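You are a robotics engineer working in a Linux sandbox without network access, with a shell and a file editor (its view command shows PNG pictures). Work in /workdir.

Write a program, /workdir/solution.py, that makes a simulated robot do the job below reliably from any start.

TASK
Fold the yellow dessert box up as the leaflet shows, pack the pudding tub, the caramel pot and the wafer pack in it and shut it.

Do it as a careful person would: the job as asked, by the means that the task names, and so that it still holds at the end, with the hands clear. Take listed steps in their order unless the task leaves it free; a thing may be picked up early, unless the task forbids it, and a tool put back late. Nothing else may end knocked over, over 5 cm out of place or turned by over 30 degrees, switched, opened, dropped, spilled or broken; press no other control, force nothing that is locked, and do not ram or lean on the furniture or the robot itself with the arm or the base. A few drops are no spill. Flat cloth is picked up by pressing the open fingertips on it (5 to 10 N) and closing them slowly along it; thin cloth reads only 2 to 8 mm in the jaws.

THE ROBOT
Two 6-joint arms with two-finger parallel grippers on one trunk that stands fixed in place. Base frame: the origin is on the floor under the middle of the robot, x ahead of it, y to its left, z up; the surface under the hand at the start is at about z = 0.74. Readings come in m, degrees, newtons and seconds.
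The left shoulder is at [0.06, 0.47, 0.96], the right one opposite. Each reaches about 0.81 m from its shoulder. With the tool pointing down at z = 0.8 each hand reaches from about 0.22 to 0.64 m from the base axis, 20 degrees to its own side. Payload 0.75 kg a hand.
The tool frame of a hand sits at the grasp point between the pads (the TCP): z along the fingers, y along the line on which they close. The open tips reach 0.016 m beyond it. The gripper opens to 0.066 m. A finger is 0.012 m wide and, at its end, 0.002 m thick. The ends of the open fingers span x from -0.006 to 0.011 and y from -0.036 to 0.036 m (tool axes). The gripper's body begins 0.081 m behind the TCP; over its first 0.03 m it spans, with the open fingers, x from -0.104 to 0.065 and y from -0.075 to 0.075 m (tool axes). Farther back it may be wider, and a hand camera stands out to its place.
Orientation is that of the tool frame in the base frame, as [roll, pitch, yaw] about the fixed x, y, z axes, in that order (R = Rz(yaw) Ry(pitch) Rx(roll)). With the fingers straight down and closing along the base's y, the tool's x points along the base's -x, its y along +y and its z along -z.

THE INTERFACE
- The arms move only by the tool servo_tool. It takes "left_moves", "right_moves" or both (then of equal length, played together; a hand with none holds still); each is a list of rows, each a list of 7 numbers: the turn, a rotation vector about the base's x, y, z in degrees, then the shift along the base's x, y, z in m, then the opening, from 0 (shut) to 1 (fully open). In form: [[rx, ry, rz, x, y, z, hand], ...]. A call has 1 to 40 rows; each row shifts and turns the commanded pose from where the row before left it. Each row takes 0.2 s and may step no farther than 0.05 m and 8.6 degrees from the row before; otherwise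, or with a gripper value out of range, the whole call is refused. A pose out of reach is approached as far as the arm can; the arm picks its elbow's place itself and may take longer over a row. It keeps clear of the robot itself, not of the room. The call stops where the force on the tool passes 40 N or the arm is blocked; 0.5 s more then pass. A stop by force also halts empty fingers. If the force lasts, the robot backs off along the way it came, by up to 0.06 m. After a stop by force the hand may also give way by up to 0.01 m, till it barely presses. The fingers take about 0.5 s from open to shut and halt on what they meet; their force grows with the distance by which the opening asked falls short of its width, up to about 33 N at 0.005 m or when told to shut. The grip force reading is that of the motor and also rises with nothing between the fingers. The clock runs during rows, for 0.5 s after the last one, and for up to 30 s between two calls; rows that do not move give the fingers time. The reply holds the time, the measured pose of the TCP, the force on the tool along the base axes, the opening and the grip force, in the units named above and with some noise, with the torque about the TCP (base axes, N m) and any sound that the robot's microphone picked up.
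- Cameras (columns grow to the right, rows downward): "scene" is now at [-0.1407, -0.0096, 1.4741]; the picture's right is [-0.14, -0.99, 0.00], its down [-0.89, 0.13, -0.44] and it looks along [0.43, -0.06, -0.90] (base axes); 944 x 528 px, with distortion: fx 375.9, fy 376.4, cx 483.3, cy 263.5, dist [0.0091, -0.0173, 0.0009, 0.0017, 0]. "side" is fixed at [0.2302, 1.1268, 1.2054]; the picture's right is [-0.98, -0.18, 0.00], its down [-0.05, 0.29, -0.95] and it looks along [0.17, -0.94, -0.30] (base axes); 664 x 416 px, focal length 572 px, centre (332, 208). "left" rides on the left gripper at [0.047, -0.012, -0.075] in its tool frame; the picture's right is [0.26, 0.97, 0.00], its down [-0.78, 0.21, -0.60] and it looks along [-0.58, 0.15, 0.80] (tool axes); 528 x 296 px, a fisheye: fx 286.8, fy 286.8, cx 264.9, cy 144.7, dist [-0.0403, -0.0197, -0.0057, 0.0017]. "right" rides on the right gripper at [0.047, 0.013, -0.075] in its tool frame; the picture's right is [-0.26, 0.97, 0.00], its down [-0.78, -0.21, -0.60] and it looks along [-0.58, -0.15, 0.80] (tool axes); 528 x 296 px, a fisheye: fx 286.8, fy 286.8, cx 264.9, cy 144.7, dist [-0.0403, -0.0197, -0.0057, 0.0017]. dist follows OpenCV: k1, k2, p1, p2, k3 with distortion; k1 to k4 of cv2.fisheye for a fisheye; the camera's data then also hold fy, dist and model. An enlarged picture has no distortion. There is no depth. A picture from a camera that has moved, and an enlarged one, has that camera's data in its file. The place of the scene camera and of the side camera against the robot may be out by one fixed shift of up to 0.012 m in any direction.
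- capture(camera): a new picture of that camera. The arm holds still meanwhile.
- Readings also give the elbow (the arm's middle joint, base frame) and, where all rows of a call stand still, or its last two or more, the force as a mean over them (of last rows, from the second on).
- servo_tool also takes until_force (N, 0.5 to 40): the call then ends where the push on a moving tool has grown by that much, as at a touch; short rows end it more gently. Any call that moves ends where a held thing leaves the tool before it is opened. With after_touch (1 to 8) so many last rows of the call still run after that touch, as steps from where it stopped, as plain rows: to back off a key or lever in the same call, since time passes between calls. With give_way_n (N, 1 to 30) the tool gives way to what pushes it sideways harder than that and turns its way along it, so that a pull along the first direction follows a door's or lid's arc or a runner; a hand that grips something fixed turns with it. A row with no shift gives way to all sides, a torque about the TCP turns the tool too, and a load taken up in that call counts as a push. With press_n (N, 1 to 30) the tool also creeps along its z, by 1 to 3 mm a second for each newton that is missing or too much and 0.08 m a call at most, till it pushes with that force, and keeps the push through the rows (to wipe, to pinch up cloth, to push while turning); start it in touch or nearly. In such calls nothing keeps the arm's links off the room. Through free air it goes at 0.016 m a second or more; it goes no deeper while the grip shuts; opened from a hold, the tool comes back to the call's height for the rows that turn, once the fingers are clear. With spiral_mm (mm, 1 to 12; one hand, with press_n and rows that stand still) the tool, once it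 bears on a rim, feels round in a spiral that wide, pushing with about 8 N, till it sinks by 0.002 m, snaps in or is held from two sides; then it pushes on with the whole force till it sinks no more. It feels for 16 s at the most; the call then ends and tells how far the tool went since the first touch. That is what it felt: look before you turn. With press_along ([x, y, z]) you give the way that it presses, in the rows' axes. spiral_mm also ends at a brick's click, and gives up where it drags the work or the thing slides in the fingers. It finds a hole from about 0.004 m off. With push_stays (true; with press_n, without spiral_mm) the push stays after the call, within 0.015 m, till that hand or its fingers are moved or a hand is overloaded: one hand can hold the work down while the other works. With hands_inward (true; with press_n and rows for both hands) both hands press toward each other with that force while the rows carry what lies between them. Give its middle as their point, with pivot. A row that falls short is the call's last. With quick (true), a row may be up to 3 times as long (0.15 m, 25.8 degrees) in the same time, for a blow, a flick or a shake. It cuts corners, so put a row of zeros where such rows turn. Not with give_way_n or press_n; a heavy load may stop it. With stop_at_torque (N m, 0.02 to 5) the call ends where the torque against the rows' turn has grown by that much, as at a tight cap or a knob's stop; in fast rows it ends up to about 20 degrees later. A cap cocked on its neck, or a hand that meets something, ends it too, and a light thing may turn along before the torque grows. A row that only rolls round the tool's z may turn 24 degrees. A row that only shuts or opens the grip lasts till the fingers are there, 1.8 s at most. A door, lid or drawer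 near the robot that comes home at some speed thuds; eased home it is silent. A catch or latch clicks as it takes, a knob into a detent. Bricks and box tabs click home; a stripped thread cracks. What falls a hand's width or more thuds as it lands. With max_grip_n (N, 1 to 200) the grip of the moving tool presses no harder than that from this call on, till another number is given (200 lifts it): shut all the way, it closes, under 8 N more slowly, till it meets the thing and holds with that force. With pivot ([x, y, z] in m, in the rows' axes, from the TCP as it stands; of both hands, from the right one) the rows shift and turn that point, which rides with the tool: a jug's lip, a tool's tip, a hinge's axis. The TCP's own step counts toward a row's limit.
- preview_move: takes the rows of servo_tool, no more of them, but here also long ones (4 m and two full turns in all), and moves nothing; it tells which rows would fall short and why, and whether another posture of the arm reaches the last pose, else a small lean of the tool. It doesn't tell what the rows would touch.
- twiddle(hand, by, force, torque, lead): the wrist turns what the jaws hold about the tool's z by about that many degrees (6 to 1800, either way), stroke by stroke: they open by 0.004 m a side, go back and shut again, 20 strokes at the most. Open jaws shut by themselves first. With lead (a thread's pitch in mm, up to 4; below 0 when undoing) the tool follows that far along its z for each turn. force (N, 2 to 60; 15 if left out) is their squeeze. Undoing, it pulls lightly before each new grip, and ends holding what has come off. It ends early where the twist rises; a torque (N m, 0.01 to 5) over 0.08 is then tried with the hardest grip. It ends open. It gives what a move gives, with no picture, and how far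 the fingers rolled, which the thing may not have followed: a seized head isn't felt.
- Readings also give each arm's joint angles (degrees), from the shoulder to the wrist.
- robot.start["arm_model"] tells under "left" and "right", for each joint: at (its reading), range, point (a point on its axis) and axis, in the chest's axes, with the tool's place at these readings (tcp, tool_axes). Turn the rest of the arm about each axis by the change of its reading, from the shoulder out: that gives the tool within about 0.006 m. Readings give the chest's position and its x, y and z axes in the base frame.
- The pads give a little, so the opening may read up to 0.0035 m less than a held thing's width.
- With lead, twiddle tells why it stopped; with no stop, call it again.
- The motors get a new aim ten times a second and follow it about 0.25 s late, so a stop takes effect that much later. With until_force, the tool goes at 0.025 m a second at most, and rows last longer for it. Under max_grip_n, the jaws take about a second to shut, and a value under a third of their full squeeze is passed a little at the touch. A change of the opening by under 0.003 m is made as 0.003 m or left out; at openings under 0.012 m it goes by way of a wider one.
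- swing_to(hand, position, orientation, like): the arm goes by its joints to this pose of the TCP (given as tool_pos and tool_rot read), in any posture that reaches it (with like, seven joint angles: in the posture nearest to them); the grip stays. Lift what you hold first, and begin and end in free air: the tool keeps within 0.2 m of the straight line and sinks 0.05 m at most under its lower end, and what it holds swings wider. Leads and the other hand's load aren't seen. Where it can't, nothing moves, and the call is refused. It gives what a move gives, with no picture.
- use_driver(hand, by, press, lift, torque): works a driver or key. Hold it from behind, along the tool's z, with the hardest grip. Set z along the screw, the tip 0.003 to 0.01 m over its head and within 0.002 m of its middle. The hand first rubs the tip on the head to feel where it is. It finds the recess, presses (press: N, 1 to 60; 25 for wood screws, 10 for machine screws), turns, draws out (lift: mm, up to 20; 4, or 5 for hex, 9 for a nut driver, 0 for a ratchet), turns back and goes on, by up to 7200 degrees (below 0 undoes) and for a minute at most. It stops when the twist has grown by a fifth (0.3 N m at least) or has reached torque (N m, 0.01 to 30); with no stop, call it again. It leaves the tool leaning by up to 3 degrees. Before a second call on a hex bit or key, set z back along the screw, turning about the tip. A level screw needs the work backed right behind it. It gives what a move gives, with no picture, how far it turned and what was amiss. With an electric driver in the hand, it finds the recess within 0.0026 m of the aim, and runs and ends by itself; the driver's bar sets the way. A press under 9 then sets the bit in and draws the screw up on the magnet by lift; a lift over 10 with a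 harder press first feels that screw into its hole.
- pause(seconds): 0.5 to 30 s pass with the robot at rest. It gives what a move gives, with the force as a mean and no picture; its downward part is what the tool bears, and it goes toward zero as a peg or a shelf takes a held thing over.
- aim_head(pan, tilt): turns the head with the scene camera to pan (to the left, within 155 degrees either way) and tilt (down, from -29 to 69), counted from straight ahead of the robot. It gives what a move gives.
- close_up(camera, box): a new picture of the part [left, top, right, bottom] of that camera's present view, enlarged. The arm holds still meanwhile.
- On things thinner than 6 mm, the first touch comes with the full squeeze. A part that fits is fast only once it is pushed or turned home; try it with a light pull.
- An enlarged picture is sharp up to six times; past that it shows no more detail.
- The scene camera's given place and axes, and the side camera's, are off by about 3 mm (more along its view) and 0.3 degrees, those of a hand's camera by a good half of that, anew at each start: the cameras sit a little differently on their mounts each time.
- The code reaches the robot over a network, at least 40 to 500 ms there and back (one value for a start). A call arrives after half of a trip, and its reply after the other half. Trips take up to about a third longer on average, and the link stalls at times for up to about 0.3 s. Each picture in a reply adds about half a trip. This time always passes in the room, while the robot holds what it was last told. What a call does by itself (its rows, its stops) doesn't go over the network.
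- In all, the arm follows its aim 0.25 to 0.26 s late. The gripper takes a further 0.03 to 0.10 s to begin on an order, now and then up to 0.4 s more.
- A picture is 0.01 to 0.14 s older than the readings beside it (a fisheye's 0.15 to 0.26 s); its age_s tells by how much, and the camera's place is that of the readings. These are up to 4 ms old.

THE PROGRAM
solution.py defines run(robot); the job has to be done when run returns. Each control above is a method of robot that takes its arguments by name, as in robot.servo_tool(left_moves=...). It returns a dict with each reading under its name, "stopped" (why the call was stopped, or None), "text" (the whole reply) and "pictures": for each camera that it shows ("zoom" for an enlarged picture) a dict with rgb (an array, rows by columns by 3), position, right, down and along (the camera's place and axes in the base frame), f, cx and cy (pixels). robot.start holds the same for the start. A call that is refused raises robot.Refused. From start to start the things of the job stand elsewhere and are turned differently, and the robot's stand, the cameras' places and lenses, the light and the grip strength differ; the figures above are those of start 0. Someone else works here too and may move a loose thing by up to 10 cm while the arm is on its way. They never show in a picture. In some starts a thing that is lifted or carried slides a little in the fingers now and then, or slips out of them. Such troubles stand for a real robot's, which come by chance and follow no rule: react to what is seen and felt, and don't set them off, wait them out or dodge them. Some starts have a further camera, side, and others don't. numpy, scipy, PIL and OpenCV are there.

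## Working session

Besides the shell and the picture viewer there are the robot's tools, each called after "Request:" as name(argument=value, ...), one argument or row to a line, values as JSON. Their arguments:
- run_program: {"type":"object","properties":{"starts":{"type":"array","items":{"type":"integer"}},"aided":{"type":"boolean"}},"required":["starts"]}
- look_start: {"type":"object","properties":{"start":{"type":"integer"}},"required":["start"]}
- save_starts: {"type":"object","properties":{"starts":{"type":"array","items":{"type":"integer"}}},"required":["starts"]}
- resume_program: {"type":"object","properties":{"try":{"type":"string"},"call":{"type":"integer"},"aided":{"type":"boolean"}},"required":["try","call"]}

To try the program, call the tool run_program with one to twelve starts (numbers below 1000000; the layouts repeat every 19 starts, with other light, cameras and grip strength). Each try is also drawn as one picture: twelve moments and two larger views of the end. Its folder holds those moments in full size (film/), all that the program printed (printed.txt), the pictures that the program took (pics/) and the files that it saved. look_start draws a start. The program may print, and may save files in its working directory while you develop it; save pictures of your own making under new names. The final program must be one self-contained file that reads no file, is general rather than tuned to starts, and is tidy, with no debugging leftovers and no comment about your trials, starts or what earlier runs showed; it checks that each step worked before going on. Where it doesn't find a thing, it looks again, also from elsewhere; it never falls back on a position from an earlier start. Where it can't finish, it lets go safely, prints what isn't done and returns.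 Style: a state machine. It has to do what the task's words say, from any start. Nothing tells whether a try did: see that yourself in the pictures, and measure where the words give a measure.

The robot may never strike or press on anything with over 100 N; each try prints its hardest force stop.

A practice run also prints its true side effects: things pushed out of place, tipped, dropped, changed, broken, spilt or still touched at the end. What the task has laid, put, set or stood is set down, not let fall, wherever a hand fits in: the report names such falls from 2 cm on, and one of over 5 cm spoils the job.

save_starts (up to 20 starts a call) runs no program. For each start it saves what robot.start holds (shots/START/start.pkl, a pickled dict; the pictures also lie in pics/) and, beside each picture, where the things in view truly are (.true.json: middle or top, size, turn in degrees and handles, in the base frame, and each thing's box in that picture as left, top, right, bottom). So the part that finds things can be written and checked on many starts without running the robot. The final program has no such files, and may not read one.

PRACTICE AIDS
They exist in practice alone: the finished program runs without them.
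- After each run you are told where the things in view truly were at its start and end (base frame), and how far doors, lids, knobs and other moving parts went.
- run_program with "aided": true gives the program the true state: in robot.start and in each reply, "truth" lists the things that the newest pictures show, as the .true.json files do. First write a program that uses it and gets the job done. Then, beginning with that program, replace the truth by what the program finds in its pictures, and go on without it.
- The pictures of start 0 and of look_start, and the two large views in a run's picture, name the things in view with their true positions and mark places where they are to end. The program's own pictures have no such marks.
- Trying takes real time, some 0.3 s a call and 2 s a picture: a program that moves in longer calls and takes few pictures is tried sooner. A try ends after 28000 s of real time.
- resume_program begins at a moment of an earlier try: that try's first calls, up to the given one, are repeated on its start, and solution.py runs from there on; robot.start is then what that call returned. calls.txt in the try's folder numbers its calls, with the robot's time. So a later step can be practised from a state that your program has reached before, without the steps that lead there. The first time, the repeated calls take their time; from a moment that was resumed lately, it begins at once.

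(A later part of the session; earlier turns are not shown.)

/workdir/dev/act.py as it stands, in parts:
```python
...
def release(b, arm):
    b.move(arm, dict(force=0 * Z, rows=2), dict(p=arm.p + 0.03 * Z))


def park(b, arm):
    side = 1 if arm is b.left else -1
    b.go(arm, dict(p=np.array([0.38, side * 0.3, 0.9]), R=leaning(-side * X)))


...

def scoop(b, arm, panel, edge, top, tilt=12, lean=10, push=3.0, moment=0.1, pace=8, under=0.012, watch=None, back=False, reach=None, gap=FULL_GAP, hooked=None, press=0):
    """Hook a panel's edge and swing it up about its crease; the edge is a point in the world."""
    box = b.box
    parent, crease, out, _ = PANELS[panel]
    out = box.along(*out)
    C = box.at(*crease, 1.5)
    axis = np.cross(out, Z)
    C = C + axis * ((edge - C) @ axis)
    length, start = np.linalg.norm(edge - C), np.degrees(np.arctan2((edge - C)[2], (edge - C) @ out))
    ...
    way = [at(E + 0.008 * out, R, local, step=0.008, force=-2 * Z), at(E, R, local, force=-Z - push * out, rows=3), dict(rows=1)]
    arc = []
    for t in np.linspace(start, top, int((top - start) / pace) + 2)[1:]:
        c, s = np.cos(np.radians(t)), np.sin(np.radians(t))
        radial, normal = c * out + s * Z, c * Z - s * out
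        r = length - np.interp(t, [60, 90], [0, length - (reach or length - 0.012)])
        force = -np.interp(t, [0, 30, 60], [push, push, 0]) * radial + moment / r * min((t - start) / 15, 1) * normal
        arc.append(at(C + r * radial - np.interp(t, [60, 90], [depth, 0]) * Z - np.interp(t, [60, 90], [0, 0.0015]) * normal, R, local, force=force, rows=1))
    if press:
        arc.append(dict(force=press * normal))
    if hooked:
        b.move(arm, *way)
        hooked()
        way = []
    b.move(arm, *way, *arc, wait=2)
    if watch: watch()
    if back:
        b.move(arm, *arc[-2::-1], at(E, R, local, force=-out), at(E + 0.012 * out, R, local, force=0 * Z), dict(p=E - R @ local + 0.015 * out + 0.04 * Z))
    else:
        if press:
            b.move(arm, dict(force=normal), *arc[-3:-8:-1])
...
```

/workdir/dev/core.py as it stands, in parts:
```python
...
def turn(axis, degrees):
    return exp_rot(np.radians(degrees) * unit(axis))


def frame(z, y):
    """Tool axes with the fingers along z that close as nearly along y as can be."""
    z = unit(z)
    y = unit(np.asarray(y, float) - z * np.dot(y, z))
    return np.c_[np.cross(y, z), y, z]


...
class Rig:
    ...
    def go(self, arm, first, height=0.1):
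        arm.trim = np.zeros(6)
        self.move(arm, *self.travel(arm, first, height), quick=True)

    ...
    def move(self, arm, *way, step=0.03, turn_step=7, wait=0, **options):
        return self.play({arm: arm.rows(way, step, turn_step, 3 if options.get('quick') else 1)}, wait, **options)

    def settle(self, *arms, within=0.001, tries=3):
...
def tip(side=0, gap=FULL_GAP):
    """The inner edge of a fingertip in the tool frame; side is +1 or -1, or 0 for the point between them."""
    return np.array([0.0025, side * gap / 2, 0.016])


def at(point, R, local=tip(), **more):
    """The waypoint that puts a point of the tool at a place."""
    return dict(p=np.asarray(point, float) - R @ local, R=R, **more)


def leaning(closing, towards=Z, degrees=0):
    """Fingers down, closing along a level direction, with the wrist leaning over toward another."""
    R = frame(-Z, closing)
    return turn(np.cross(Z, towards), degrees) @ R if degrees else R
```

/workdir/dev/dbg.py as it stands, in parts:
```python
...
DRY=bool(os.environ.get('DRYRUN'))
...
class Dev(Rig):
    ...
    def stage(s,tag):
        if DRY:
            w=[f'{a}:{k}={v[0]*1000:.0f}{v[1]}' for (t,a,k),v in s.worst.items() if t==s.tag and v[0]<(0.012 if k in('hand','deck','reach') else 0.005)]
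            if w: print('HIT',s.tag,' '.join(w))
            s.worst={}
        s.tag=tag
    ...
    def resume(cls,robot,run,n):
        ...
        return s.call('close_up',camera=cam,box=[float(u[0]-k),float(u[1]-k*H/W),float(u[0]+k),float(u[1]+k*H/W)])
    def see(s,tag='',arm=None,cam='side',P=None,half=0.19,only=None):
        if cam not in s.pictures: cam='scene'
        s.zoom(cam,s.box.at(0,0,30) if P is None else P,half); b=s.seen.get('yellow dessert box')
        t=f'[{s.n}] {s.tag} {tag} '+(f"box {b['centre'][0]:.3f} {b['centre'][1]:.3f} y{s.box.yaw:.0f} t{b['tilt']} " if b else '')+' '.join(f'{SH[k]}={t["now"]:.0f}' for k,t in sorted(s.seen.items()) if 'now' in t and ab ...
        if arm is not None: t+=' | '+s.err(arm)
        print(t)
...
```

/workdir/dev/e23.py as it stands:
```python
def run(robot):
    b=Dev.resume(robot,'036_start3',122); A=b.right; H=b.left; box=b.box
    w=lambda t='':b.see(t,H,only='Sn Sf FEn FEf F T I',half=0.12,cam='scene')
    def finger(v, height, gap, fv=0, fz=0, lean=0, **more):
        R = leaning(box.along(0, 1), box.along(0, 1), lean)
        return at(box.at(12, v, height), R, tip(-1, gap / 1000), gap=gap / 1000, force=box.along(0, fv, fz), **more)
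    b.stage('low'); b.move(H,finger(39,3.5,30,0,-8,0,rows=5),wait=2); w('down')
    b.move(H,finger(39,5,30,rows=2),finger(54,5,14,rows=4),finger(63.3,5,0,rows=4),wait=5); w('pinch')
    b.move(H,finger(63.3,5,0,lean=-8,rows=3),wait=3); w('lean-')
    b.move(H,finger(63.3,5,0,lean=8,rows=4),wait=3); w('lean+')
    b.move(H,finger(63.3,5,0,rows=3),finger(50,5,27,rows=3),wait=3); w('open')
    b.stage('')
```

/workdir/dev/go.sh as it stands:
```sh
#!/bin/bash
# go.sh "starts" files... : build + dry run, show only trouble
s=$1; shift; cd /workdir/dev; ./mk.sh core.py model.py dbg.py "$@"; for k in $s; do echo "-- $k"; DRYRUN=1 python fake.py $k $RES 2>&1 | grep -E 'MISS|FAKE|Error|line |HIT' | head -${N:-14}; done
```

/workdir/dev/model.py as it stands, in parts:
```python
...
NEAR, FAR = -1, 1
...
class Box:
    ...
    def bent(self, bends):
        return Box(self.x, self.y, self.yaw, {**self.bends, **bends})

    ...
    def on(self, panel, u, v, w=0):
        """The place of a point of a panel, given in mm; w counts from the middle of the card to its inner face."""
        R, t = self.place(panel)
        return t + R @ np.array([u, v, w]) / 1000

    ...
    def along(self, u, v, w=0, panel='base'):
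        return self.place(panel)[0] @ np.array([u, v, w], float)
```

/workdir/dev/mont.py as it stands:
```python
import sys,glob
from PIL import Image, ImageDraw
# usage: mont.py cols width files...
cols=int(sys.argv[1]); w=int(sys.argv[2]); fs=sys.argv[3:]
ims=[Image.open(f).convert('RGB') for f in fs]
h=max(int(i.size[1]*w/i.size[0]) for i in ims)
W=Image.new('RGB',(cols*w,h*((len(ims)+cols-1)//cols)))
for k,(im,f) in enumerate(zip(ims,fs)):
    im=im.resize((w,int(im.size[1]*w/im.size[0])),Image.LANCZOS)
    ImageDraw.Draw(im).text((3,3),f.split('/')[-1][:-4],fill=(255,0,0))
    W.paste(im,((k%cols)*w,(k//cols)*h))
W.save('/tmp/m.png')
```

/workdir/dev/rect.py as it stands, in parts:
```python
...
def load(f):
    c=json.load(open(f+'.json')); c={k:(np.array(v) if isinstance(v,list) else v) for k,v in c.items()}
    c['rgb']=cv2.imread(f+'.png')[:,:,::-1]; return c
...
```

```bash
cd /workdir/dev; python - <<'E'
s=open('e23.py').read()
s=s.replace("b.move(H,finger(63.3,5,0,lean=-8,rows=3),wait=3); w('lean-')","b.move(H,finger(49,5,20,rows=4),wait=2); w('ease'); b.move(H,finger(63.3,5,0,rows=3),wait=5); w('again')")
open('e23.py','w').write(s)
E
RES="036_start3 122" ./go.sh 3 act.py e23.py
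```

```text
-- 3
HIT low l:hand=9@15,53,20/51 l:reach=11@15,53,20/51 l:rim=0@15,64,20/48 l:front=3@15,54,21/51 l:inner=3@15,63,20/50
```

Request:
resume_program(
  try="036_start3",
  call=122,
  aided=true,
)

```text
start 3: the program ran to its end; ended at 255 s after 12 calls; force stops 0; side effects: gift box right side is still touched; picture: runs/039_start3/film.png
truly, at the start (base frame, m): yellow dessert box middle [0.445, -0.038, 0.757], turned -179.0 degrees; pudding tub middle [0.307, 0.147, 0.772], turned -135.0 degrees; yellow dessert box inside top [0.445, -0.04, 0.759], turned -179.0 degrees; caramel pot middle [0.568, 0.239, 0.772], turned 138.0 degrees; wafer pack middle [0.409, 0.225, 0.772], turned 167.0 degrees; yellow dessert box right side middle [0.329, -0.039, 0.757], turned to 0.0 degrees (shut 90.0, open 0.0); yellow dessert box right back ear middle [0.33, -0.13, 0.757], turned to 0.0 degrees (shut 90.0, open 0.0); yellow dessert box back wall middle [0.446, -0.129, 0.757], turned to -0.0 degrees (shut 90.0, open 0.0); yellow dessert box right front ear middle [0.328, 0.053, 0.757], turned to -0.0 degrees (shut 90.0, open 0.0); white prep board middle [0.445, -0.04, 0.748], turned -89.0 degrees; yellow dessert box right lid wing middle [0.342, -0.218, 0.757], turned to 0.0 degrees (shut 90.0, open 0.0); yellow dessert box front wall middle [0.444, 0.053, 0.757], turned to -0.0 degrees (shut 90.0, open 0.0); yellow dessert box wall top middle [0.444, 0.08, 0.757], turned to -0.0 degrees (shut 90.0, open 0.0); yellow dessert box lid middle [0.447, -0.214, 0.757], turned to 0.0 degrees (shut 90.0, open 0.0); yellow dessert box inner wall middle [0.443, 0.107, 0.757], turned to 0.0 degrees (shut 90.0, open 0.0); yellow dessert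 box left side middle [0.561, -0.037, 0.757], turned to 0.0 degrees (shut 90.0, open 0.0)
truly, at the end (base frame, m): yellow dessert box middle [0.403, -0.049, 0.757], turned -179.0 degrees; pudding tub middle [0.307, 0.147, 0.772], turned -135.0 degrees; yellow dessert box inside top [0.403, -0.05, 0.759], turned -179.0 degrees; caramel pot middle [0.568, 0.239, 0.772], turned 138.0 degrees; wafer pack middle [0.409, 0.225, 0.772], turned 167.0 degrees; yellow dessert box inner wall middle [0.402, 0.011, 0.784], turned to 103.0 degrees (shut 90.0, open 0.0); yellow dessert box front wall middle [0.401, 0.018, 0.782], turned to 89.6 degrees (shut 90.0, open 0.0); yellow dessert box right side middle [0.311, -0.05, 0.782], turned to 88.5 degrees (shut 90.0, open 0.0); yellow dessert box wall top middle [0.402, 0.015, 0.806], turned to 75.9 degrees (shut 90.0, open 0.0); yellow dessert box right back ear middle [0.339, -0.114, 0.782], turned to 88.2 degrees (shut 90.0, open 0.0); white prep board middle [0.445, -0.04, 0.748], turned -89.0 degrees; yellow dessert box right front ear middle [0.339, 0.013, 0.782], turned to 89.6 degrees (shut 90.0, open 0.0); yellow dessert box left side middle [0.495, -0.047, 0.782], turned to 88.5 degrees (shut 90.0, open 0.0); yellow dessert box back wall middle [0.405, -0.139, 0.757], turned to 0.0 degrees (shut 90.0, open 0.0); yellow dessert box left back ear middle [0.469, -0.114, 0.782], turned to 82.7 degrees (shut 90.0, open 0.0); yellow dessert box right lid wing middle [0.302, -0.23, 0.758], turned to 0.5 degrees (shut 90.0, open 0.0)
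truly, parts that move: yellow dessert box right side turns from 90 (shut) to 0 (open) degrees: 0 at the start, 0 to 89.8 on the way, 88.5 at the end; yellow dessert box right back ear turns from 90 (shut) to 0 (open) degrees: 0 at the start, 0 to 88.2 on the way, 88.2 at the end; yellow dessert box back wall turns from 90 (shut) to 0 (open) degrees: -0 at the start, -0 to 0.5 on the way, 0 at the end; yellow dessert box right front ear turns from 90 (shut) to 0 (open) degrees: -0 at the start, -0 to 89.8 on the way, 89.6 at the end; yellow dessert box right lid wing turns from 90 (shut) to 0 (open) degrees: 0 at the start, 0 to 0.5 on the way, 0.5 at the end; yellow dessert box front wall turns from 90 (shut) to 0 (open) degrees: -0 at the start, -0 to 90 on the way, 89.6 at the end; yellow dessert box wall top turns from 90 (shut) to 0 (open) degrees: -0 at the start, -0 to 95.4 on the way, 75.9 at the end; yellow dessert box lid turns from 90 (shut) to 0 (open) degrees: 0 at the start, 0 to 0 on the way, 0 at the end
[124] low down box 0.402 -0.050 y0 t0 F=89 I=63 Sf=90 FEn=90 Sn=90 T=95 | e[-1  2 -1] r[1 0 0] F[-13  19  13] g27.9/0
[126] low pinch box 0.402 -0.051 y-1 t0 F=90 I=109 Sf=88 FEn=90 Sn=89 T=71 | e[ 1  0 -1] r[0 0 0] F[ 12 -16  -4] g8.3/20
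[128] low ease box 0.402 -0.051 y0 t0 F=90 I=108 Sf=88 FEn=90 Sn=89 T=70 | e[2 1 2] r[0 0 0] F[-12  17   2] g18.4/0
[130] low again box 0.403 -0.052 y-1 t0 F=90 I=110 Sf=88 FEn=90 Sn=89 T=70 | e[ 2 -2  2] r[0 0 0] F[ 12 -15  -1] g8.3/20
[132] low lean+ box 0.403 -0.050 y0 t2 F=90 I=109 Sf=88 FEn=90 Sn=89 T=70 | e[2 0 5] r[0 0 1] F[ 12 -15   1] g10.4/24
[134] low open box 0.403 -0.049 y1 t0 F=90 I=103 Sf=88 FEn=90 Sn=88 T=76 | e[-3 -4  1] r[0 0 0] F[-5  7  1] g27.0/0
```

```bash
cd /workdir/dev
python - <<'E'
import pickle
with open('/workdir/runs/039_start3/snap.pkl','rb') as f:
    while True:
        m,d,A,P,r=pickle.load(f)
        if m==125: print(r['text'][:1500].replace('\n',' | ')); print([k for k in r])
        if m in(127,129,131,133): print(m,[l for l in r['text'].split('\n') if 'ound' in l or 'icro' in l])
        if m==133: break
E
python mont.py 1 800 $(ls ../runs/039_start3/pics/*zoom.png | tail -1)
```

```text
time: 245.6 | left_tool_pos: [0.4185, 0.0139, 0.7761] | left_tool_rot: [-179.4, -1.7, 179.0] | left_contact_force: [11.6, -15.5, -4.2] | left_mean force: [12.01, -15.89, -4.44] | left_ft_torque: [0.14, -0.14, 0.08] | left_opening: 0.0083 | left_grip_force: 20.5 | left_joint angles: [51.2, 61.4, 0.0, 43.2, 1.8, 76.0, 49.7] | left_elbow: [0.243, 0.242, 1.0508] | right_tool_pos: [0.3136, -0.0823, 0.7896] | right_tool_rot: [179.6, -23.1, 91.2] | right_contact_force: [-0.3, 1.1, 18.2] | right_mean force: [-0.41, -0.18, 18.49] | right_ft_torque: [0.15, -0.02, -0.17] | right_opening: 0.0022 | right_grip_force: 24.5 | right_joint angles: [50.6, 28.9, 0.0, 108.5, 32.1, 28.1, 112.8] | right_elbow: [0.1848, -0.318, 1.194] | left joints allow a turn about the tool's z of: [220.0, -120.0] | chest position: [-0.0004, 0.0, 0.9602] | chest axes: [[1.0, 0.0, 0.0002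], [0.0, 1.0, 0.0], [-0.0002, 0.0, 1.0]] | head pan, tilt: [0.0, 54.6]
['stopped', 'text', 'time', 'left_tool_pos', 'left_tool_rot', 'left_contact_force', 'left_mean force', 'left_ft_torque', 'left_opening', 'left_grip_force', 'left_joint angles', 'left_elbow', 'right_tool_pos', 'right_tool_rot', 'right_contact_force', 'right_mean force', 'right_ft_torque', 'right_opening', 'right_grip_force', 'right_joint angles', 'right_elbow', "left joints allow a turn about the tool's z of", 'chest position', 'chest axes', 'head pan, tilt', 'truth']
127 []
129 []
131 []
133 []
```

View /tmp/m.png

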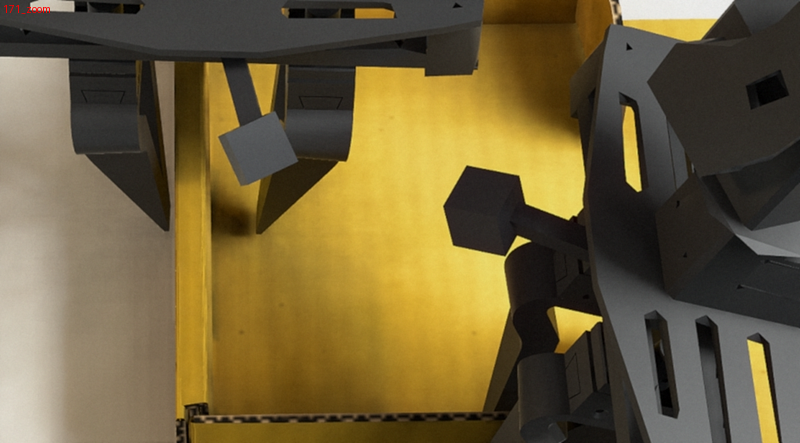

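```bash
cd /workdir/dev
python - <<'E'
s=open('act.py').read()
s=s.replace("""        if press:
            b.move(arm, dict(force=normal), *arc[-3:-8:-1])
""","""        if press:
            b.move(arm, dict(force=normal), *arc[-3:-8:-1])
        if ease:
            b.move(arm, *[dict(w, force=w['force'] / 2) for w in arc[:int(len(arc) * ease / top):-1]])
""").replace("hooked=None, press=0):","hooked=None, press=0, ease=0):")
s+='''

def press_rim(b, arm, lean=20, force=15):
    """Press on the top of the front wall with both fingertips."""
    box = b.box
    R = leaning(box.along(-1, 0), box.along(0, 1), lean)
    local = tip() + [0.004 * np.sign(-R[2, 0]), 0, 0]
    b.go(arm, at(box.at(0, 62, 70), R, local, gap=0.06))
    b.settle(arm, within=0.0015)
    b.move(arm, at(box.at(0, 62, 51), R, local, step=0.008), dict(force=-force * Z), wait=2)


def raise_back(b, arm, holder, watch=None):
    """Tip the tray by its front wall, hook the far end of the lid, and swing the back wall up."""
    box = b.box
    R = leaning(box.along(0, 1), box.along(-1, 0), 20)
    grip = at(box.at(-15, 63.3, 22), R)
    b.go(holder, at(box.at(-28, 63.3, 65), R, gap=0.04))
    b.move(holder, dict(grip, step=0.015), dict(gap=0, rows=3), wait=2)
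    edge, T = box.at(0, 68, 0), turn(box.along(-1, 0), 7)
    b.move(holder, dict(p=edge + T @ (grip['p'] - edge), R=T @ R, rows=4))

    def lower():
        if watch: watch()
        b.move(holder, dict(grip, rows=4), dict(force=-12 * Z))
        if watch: watch()

    scoop(b, arm, 'back', box.at(15, -275, 26), 96, tilt=15, lean=0, push=1.8, under=-0.002, hooked=lower, watch=watch, pace=4, ease=44, gap=0.05)


def fold_wing(b, arm, s, flip=(1, 1), watch=None):
    """Turn a wing up by its faces, then sweep it over and pinch it flat against the lid."""
    box, wing = b.box.bent({('wing', s): 0}), ('wing', s)

    def hand(panel, u, v, w, gap, bend=0, k=0, **more):
        shape = box.bent({wing: bend})
        R = frame(shape.along(0, 1, 0, panel), shape.along(0, 0, flip[k], panel))
        return at(shape.on(panel, s * u, v, w), R, gap=gap / 1000, **more)

    b.go(arm, hand(wing, 112, -245, 0, 60), height=0.2)
    b.move(arm, hand(wing, 110, -200, 0, 60, step=0.015), dict(gap=0, rows=3), wait=2)
    if watch: watch()
    b.move(arm, *[hand(wing, 110, -200, 0, 0, bend, rows=1) for bend in np.linspace(0, 110, 15)[1:]], wait=2)
    if watch: watch()
    b.move(arm, *[hand(wing, 110, -200, 0, 0, bend, rows=1) for bend in np.linspace(110, 55, 8)[1:]], dict(gap=0.02, rows=2),
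           hand(wing, 145, -225, 0, 20, 55))
    if watch: watch()
    b.go(arm, hand('lid', 135, -245, 0, 46, k=1), height=0.2)
    b.move(arm, hand('lid', 135, -195, 0, 46, k=1), hand('lid', 95, -195, 2, 46, k=1), hand('lid', 64, -195, 6, 36, k=1, force=box.along(-s, 0)), step=0.012)
    if watch: watch()
    b.move(arm, hand('lid', 62, -195, 0, 0, k=1, force=0 * Z, rows=5), wait=3)
    if watch: watch()
    b.move(arm, hand('lid', 64, -195, 8, 40, k=1, rows=4), hand('lid', 85, -205, 15, 66, k=1), hand('lid', 120, -235, 15, 66, k=1), step=0.015)
    b.box.bends[wing] = 95


def fold_flap(b, arm, watch=None):
    """Take the flap by its faces and bend it square, lowering the lid meanwhile."""
    box = b.box.bent({'flap': 0})
    start = box.bends['back']

    def hand(v, gap, back=start, flap=0, **more):
        shape = box.bent({'back': back, 'flap': flap})
        R = frame(shape.along(0, 1, 0, 'flap'), shape.along(0, 0, 1, 'flap'))
        return at(shape.on('flap', 0, v), R, gap=gap / 1000, **more)

    b.go(arm, hand(-300, 60), height=0.2)
    b.move(arm, hand(-252, 60, step=0.015), dict(gap=0, rows=3), wait=2)
    if watch: watch()
    b.move(arm, *[hand(-252, 0, np.interp(flap, [0, 50], [start, 22]), flap, rows=1) for flap in np.linspace(0, 92, 17)[1:]], wait=2)
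    if watch: watch()
    b.move(arm, hand(-252, 0, 30, 65), hand(-252, 0, start - 5, 45), dict(gap=0.04, rows=3), hand(-305, 40, start - 5, 45), step=0.015)
    b.box.bends['flap'] = 46
'''
open('act.py','w').write(s)
open('e24.py','w').write('''def run(robot):
    b=Dev.resume(robot,'039_start3',134); A=b.right; H=b.left
    b.stage('free'); b.move(H,dict(p=H.p+0.07*Z,gap=0.035)); b.move(A,dict(force=0*Z),dict(gap=0.04,rows=3),dict(p=A.p-0.07*A.R[:,2])); park(b,A); b.see(only='F T I Sn Sf')
    b.stage('rim'); press_rim(b,H); b.see('top',H,only='F T I'); release(b,H); b.see(only='F T I')
    b.stage('back'); raise_back(b,A,H,watch=lambda:b.see('top',A,cam='scene',half=.3,P=b.box.at(0,-100,50),only='B L Fl')); b.see(cam='scene',half=.3,P=b.box.at(0,-100,50),only='B L Fl')
    w=lambda:b.see('top',A,cam='scene',half=.2,P=b.box.at(0,-130,100),only='B L Fl Wn Wf')
    for s in NEAR,FAR:
        b.stage(f'wing{s}'); fold_wing(b,A,s,watch=w); w()
    b.stage('flap'); fold_flap(b,A,watch=w); w()
    b.stage('')
''')
s=open('dbg.py').read()
s=s.replace("    def see(s,tag='',arm=None,cam='side',P=None,half=0.19,only=None):\n","    def see(s,tag='',arm=None,cam='side',P=None,half=0.19,only=None):\n        if DRY: return\n")
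open('dbg.py','w').write(s)
E
RES="039_start3 134" ./go.sh 3 act.py e24.py
```

```text
-- 3
HIT free l:reach=11@14,62,90/50 r:('side', -1)=3@-89,-31,33/114
HIT rim l:reach=9@14,62,99/50
HIT back l:rim=4@-19,62,37/73 l:front=5@-19,65,38/74
HIT wing-1 r:flap=1@-56,-163,109/-27 r:lid=5@-57,-161,111/-26
HIT wing1 r:flap=0@89,-158,112/-14
HIT flap r:flap=0@6,-212,109/39
```

```bash
cd /workdir; ls dev; wc -l dev/core.py dev/model.py dev/dbg.py dev/act.py dev/e24.py
```

```text
act.py
an10.py
an11.py
an12.py
an13.py
an14.py
an4.py
an5.py
an9.py
bot.py
core.py
dbg.py
e1.py
e10.py
e11.py
e12.py
e13.py
e14.py
e15.py
e16.py
e17.py
e18.py
e19.py
e2.py
e20.py
e21.py
e22.py
e23.py
e24.py
e3.py
e4.py
e5.py
e6.py
e7.py
e8.py
e9.py
fake.py
go.sh
kin.py
last.sh
lib0.py
mk.sh
model.py
mont.py
rect.py
vis0.py
  241 dev/core.py
   66 dev/model.py
  101 dev/dbg.py
  238 dev/act.py
   10 dev/e24.py
  656 total
```

```bash
cd /workdir/dev; cat core.py model.py
```

```text
import cv2
import numpy as np
from scipy.spatial.transform import Rotation as Rot

X, Y, Z = np.eye(3)


def unit(v):
    v = np.asarray(v, float)
    return v / np.linalg.norm(v)


def exp_rot(v):
    return cv2.Rodrigues(np.asarray(v, float))[0]


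def log_rot(R):
    return Rot.from_matrix(R).as_rotvec()


def turn(axis, degrees):
    return exp_rot(np.radians(degrees) * unit(axis))


def frame(z, y):
    """Tool axes with the fingers along z that close as nearly along y as can be."""
    z = unit(z)
    y = unit(np.asarray(y, float) - z * np.dot(y, z))
    return np.c_[np.cross(y, z), y, z]


def cross(a, b):
    return a[..., [1, 2, 0]] * b[..., [2, 0, 1]] - a[..., [2, 0, 1]] * b[..., [1, 2, 0]]


JOINTS = [0, 1, 3, 4, 5, 6]
STIFFNESS = np.array([43, 265, 227, 10, 37, 10.4])
FRICTION = np.radians([0.18, 0.65, 0.39, 0.14, 0.1, 0.25])
SAG = np.radians([0, -0.17, -0.16, -0.9, -0.5, 0])
LAG = np.array([0.05, 0, 0, 0.58, 0.08, 0.03])
FULL_GAP = 0.066


class Chain:
    """Kinematics of one arm."""

    def __init__(self, start, hand):
        model, chest = start['arm_model'][hand], np.array(start['chest position'])
        self.home = np.radians(np.array(model['at'])[JOINTS])
        self.limits = np.radians(np.array(model['range'])[JOINTS])
        self.points = np.array(model['point'])[JOINTS] + chest
        self.axes = np.array([unit(model['axis'][i]) for i in JOINTS])
        self.skews = np.array([np.cross(np.eye(3), a) for a in self.axes])
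        self.squares = self.skews @ self.skews
        self.tcp = np.array(model['tcp']) + chest
        self.tool = Rot.from_matrix(np.array(model['tool_axes']).T).as_matrix()

    def links(self, q):
        d = (q - self.home)[:, None, None]
        turns = np.eye(3) + np.sin(d) * self.skews + (1 - np.cos(d)) * self.squares
        R, t, points, axes = np.eye(3), np.zeros(3), np.empty((6, 3)), np.empty((6, 3))
        for i in range(6):
            points[i], axes[i] = R @ self.points[i] + t, R @ self.axes[i]
            R = R @ turns[i]
            t = points[i] - R @ self.points[i]
        return R @ self.tcp + t, R @ self.tool, points, axes

    def pose(self, q):
        return self.links(q)[:2]

    def solve(self, p, R, q, rounds=40):
        """Joint angles for a pose, from the guess q on, and the miss that is left."""
        for _ in range(rounds):
            p1, R1, points, axes = self.links(q)
            e = np.concatenate([p - p1, 0.2 * cv2.Rodrigues(R @ R1.T)[0].ravel()])
            if e @ e < 1e-10:
                break
            J = np.vstack([cross(axes, p1 - points).T, 0.2 * axes.T])
            d = np.linalg.solve(J.T @ J + (1e-6 + 0.02 * (e @ e)) * np.eye(6), J.T @ e)
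            q = np.clip(q + d * min(1, 0.3 / (np.abs(d).max() + 1e-12)), *self.limits.T)
        return q, np.sqrt(e @ e)

    def posture(self, p, R):
        """The joint angles for a pose, with the elbow up and the wrist bent down, and the miss."""
        x, y, _ = p - 0.216 * R[:, 2] - self.points[0]
        q = np.r_[np.arctan2(y, x) * self.axes[0, 2], 0.3, 1.3, 0, 1.3, 0]
        _, unrolled, _, axes = self.links(q)
        between = unrolled.T @ R
        q[5] = np.arctan2(between[1, 0] - between[0, 1], between[0, 0] + between[1, 1]) * (axes[5] @ unrolled[:, 2])
        return self.solve(p, R, q, 100)

    def give(self, q, force):
        """How far the motors' aim has to lead to bear the arm's weight and push with a force."""
        p, R, points, axes = self.links(q)
        centres = np.vstack([(points[1:5] + points[2:6]) / 2, p - 0.12 * R[:, 2]])
        weights = 9.81 * np.array([0.8, 0.32, 0.41, 0.12, 0.6])
        moments = np.array([weights[max(i - 1, 0):] @ (centres[max(i - 1, 0):] - points[i]) for i in range(6)])
        gravity = (cross(moments, -Z) * axes).sum(1)
        return SAG * gravity + (cross(p + 0.016 * R[:, 2] - points, force) * axes).sum(1) / STIFFNESS


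class Arm:
    """What one arm has been told, in true poses, and the rows that tell it more."""

    def __init__(self, start, hand):
        self.name, self.chain = hand, Chain(start, hand)
        self.offset = np.zeros(6)
        self.gap, self.force = FULL_GAP, np.zeros(3)
        self.restart(self.chain.home)

    def restart(self, q):
        self.q, self.lead, self.trim, self.force = q, np.zeros(6), np.zeros(6), np.zeros(3)
        self.p, self.R = self.chain.pose(q)
        self.told = self.aim()

    def aim(self, haste=0):
        q = self.q - self.offset + self.chain.give(self.q, self.force) + self.lead + self.trim + haste
        return self.chain.pose(q)

    def row(self, haste=0, limit=1):
        p, R = self.aim(haste)
        step = np.r_[np.degrees(log_rot(R @ self.told[1].T)), p - self.told[0]]
        self.told = p, R
        n = int(max(np.linalg.norm(step[:3]) / 8.4, np.linalg.norm(step[3:]) / 0.048) / limit) + 1
        return [[*(step / n).tolist(), float(self.gap / FULL_GAP)]] * n

    def rows(self, way, step, turn_step, limit=1):
        states, q = [], self.q
        for point in way:
            p0, R0, f0, g0 = states[-1][1:] if states else (self.p, self.R, self.force, self.gap)
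            p1, R1 = np.asarray(point.get('p', p0), float), point.get('R', R0)
            f1, g1 = np.asarray(point.get('force', f0), float), point.get('gap', g0)
            v = log_rot(R1 @ R0.T)
            n = point.get('rows') or int(max(np.linalg.norm(p1 - p0) / point.get('step', step),
                                             np.degrees(np.linalg.norm(v)) / turn_step,
                                             np.linalg.norm(f1 - f0) / 5) - 1e-6) + 1
            for t in np.arange(1, n + 1) / n:
                p, R = p0 + (p1 - p0) * t, exp_rot(v * t) @ R0
                q, miss = self.chain.solve(p, R, q)
                if miss > 0.002 and t == 1: print('MISS', self.name, round(miss, 4), np.round(np.degrees(q)))
                states.append((q, p, R, f0 + (f1 - f0) * t, g0 + (g1 - g0) * t))
        out, self.path = [], states
        for state, following in zip(states + states[-1:], states[1:] + states[-1:] * 2):
            haste = LAG * (following[0] - self.q) / 0.4
            self.lead = np.clip(self.lead + 4 * (state[0] - self.q), -FRICTION, FRICTION)
            self.q, self.p, self.R, self.force, self.gap = state
            out += self.row(haste, limit)
        return out


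class Rig:
    """Both arms and the cameras."""

    def __init__(self, robot):
        self.robot, self.reading = robot, robot.start
        self.pictures = dict(robot.start['pictures'])
        self.left, self.right = Arm(robot.start, 'left'), Arm(robot.start, 'right')

    def call(self, tool, **arguments):
        reply = getattr(self.robot, tool)(**arguments)
        if 'left_tool_pos' in reply:
            self.reading = reply
        self.pictures.update(reply.get('pictures') or {})
        return reply

    def read_pose(self, arm):
        angles = self.reading[arm.name + '_tool_rot']
        return np.array(self.reading[arm.name + '_tool_pos']), Rot.from_euler('xyz', angles, degrees=True).as_matrix()

    def joints(self, arm):
        q = np.radians(np.array(self.reading[arm.name + '_joint angles'])[JOINTS])
        return q + arm.offset

    def pose(self, arm):
        return arm.chain.pose(self.joints(arm))

    def gap(self, arm):
        return self.reading[arm.name + '_opening']

    def swing(self, arm, p, R, guess=None):
        q, miss = arm.chain.solve(np.asarray(p, float), R, arm.q if guess is None else guess, 200)
        if miss > 0.002: print('MISS swing', arm.name, round(miss, 4), np.round(np.degrees(q)))
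        arm.restart(q)
        self.call('swing_to', hand=arm.name, position=arm.told[0].tolist(),
                  orientation=Rot.from_matrix(arm.told[1]).as_euler('xyz', degrees=True).tolist(),
                  like=np.insert(np.degrees(q - arm.offset), 2, 0).tolist())

    def travel(self, arm, first, height=0.1):
        """Waypoints that lead up, across by the joints and down to just over a waypoint."""
        ends = [dict(p=p + max(BOARD_TOP + height - p[2], 0) * unit(Z - R[:, 2]) / unit(Z - R[:, 2])[2], R=R)
                for p, R in ((arm.p, arm.R), (first['p'], first['R']))]
        q0, q1 = arm.chain.solve(ends[0]['p'], arm.R, arm.q)[0], arm.chain.posture(**ends[1])[0]
        n = int(max(np.degrees(np.abs(q1 - q0)) / [6, 6, 8, 8, 10, 10])) + 1
        across = [dict(zip('pR', arm.chain.pose(q0 + (q1 - q0) * t)), rows=1) for t in np.arange(1, n + 1) / n]
        across[-1]['gap'] = first.get('gap', arm.gap)
        return [dict(ends[0], force=np.zeros(3)), *across, first]

    def go(self, arm, first, height=0.1):
        arm.trim = np.zeros(6)
        self.move(arm, *self.travel(arm, first, height), quick=True)

    def play(self, rows, wait=0, **options):
        count = max(map(len, rows.values())) + wait
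        rows = {arm: r + [[0] * 6 + [r[-1][6]]] * (count - len(r)) for arm, r in rows.items()}
        for i in range(0, count, 40):
            reply = self.call('servo_tool', **{arm.name + '_moves': r[i:i + 40] for arm, r in rows.items()}, **options)
            if reply['stopped'] or 'out of reach' in reply['text']:
                raise RuntimeError('STOP %s %s' % (str(reply['stopped'])[:80], [l[:200] for l in reply['text'].split('\n') if 'reach' in l]))
        return reply

    def move(self, arm, *way, step=0.03, turn_step=7, wait=0, **options):
        return self.play({arm: arm.rows(way, step, turn_step, 3 if options.get('quick') else 1)}, wait, **options)

    def settle(self, *arms, within=0.001, tries=3):
        for _ in range(tries):
            rows = {}
            for arm in arms:
                if np.linalg.norm(self.pose(arm)[0] - arm.p) > within:
                    e = arm.q - self.joints(arm)
                    arm.trim = arm.trim + 0.8 * e
                    arm.lead = arm.lead + 0.6 * (np.clip(arm.lead + 6 * e, -FRICTION, FRICTION) - arm.lead)
                    rows[arm] = arm.row()
            if not rows:
                break
            self.play(rows, wait=1)


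def tip(side=0, gap=FULL_GAP):
    """The inner edge of a fingertip in the tool frame; side is +1 or -1, or 0 for the point between them."""
    return np.array([0.0025, side * gap / 2, 0.016])


def at(point, R, local=tip(), **more):
    """The waypoint that puts a point of the tool at a place."""
    return dict(p=np.asarray(point, float) - R @ local, R=R, **more)


def leaning(closing, towards=Z, degrees=0):
    """Fingers down, closing along a level direction, with the wrist leaning over toward another."""
    R = frame(-Z, closing)
    return turn(np.cross(Z, towards), degrees) @ R if degrees else R


BOARD_TOP = 0.756
NEAR, FAR = -1, 1


def mirrored(half):
    return half + [(-u, v) for u, v in reversed(half)]


def blank():
    """The panels of the flat blank in mm: parent, a point of the crease, the way out from it, outline."""
    panels = {
        'base': (None, None, None, mirrored([(91.5, -66.6), (91.5, 66.6)])),
        'front': ('base', (0, 66.6), (0, 1), mirrored([(94, 66.6), (94, 114.7)])),
        'rim': ('front', (0, 114.7), (0, 1), mirrored([(89, 114.7), (89, 121.4)])),
        'inner': ('rim', (0, 121.4), (0, 1), mirrored([(89, 121.4), (86, 168), (70, 168), (67, 171), (35, 171), (32, 168)])),
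        'back': ('base', (0, -66.6), (0, -1), mirrored([(94, -114.7), (94, -66.6)])),
        'lid': ('back', (0, -114.7), (0, -1), mirrored([(87.3, -238), (87.3, -114.7)])),
        'flap': ('lid', (0, -238), (0, -1), mirrored([(70, -277.4), (82, -238)]))}
    for s in NEAR, FAR:
        for name, parent, crease, out, outline in (
                ('side', 'base', (91.5, 0), (1, 0), [(91.5, -63.3), (139.7, -63.3), (139.7, 63.3), (91.5, 63.3)]),
                ('front ear', ('side', s), (116, 63.3), (0, 1),
                 [(95.3, 63.3), (137.7, 63.3), (137.7, 104), (128, 123.5), (95.3, 123.5)]),
                ('back ear', ('side', s), (116, -63.3), (0, -1),
                 [(95.3, -118), (128, -118), (137.7, -98.5), (137.7, -63.3), (95.3, -63.3)]),
                ('wing', 'lid', (87.1, -176), (1, 0),
                 [(87.1, -231.8), (126.6, -215.5), (126.6, -163.5), (119.2, -149), (111.2, -137), (100.2, -126.2),
                  (93.5, -122.3), (87.1, -121.5)])):
            panels[name, s] = (parent, (s * crease[0], crease[1]), (s * out[0], out[1]), [(s * u, v) for u, v in outline[::s]])
    return panels


PANELS = blank()


class Box:
    """Where the blank lies and how far its creases are bent, in degrees."""

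    def __init__(self, x, y, yaw, bends=None):
        self.x, self.y, self.yaw = x, y, yaw
        self.bends = dict(bends or {})

    def bent(self, bends):
        return Box(self.x, self.y, self.yaw, {**self.bends, **bends})

    def place(self, panel):
        """The turn and shift that take a panel from the flat blank to where it is."""
        parent, crease, out, _ = PANELS[panel]
        if parent is None:
            return turn(Z, self.yaw), np.array([self.x, self.y, BOARD_TOP + 0.0015])
        R, t = self.place(parent)
        fold, crease = turn(np.cross([*out, 0], Z), self.bends.get(panel, 0)), np.array([*crease, 0]) / 1000
        return R @ fold, t + R @ (crease - fold @ crease)

    def on(self, panel, u, v, w=0):
        """The place of a point of a panel, given in mm; w counts from the middle of the card to its inner face."""
        R, t = self.place(panel)
        return t + R @ np.array([u, v, w]) / 1000

    def at(self, u, v, height=0):
        return self.on('base', u, v, height - 1.5)

    def along(self, u, v, w=0, panel='base'):
        return self.place(panel)[0] @ np.array([u, v, w], float)
```

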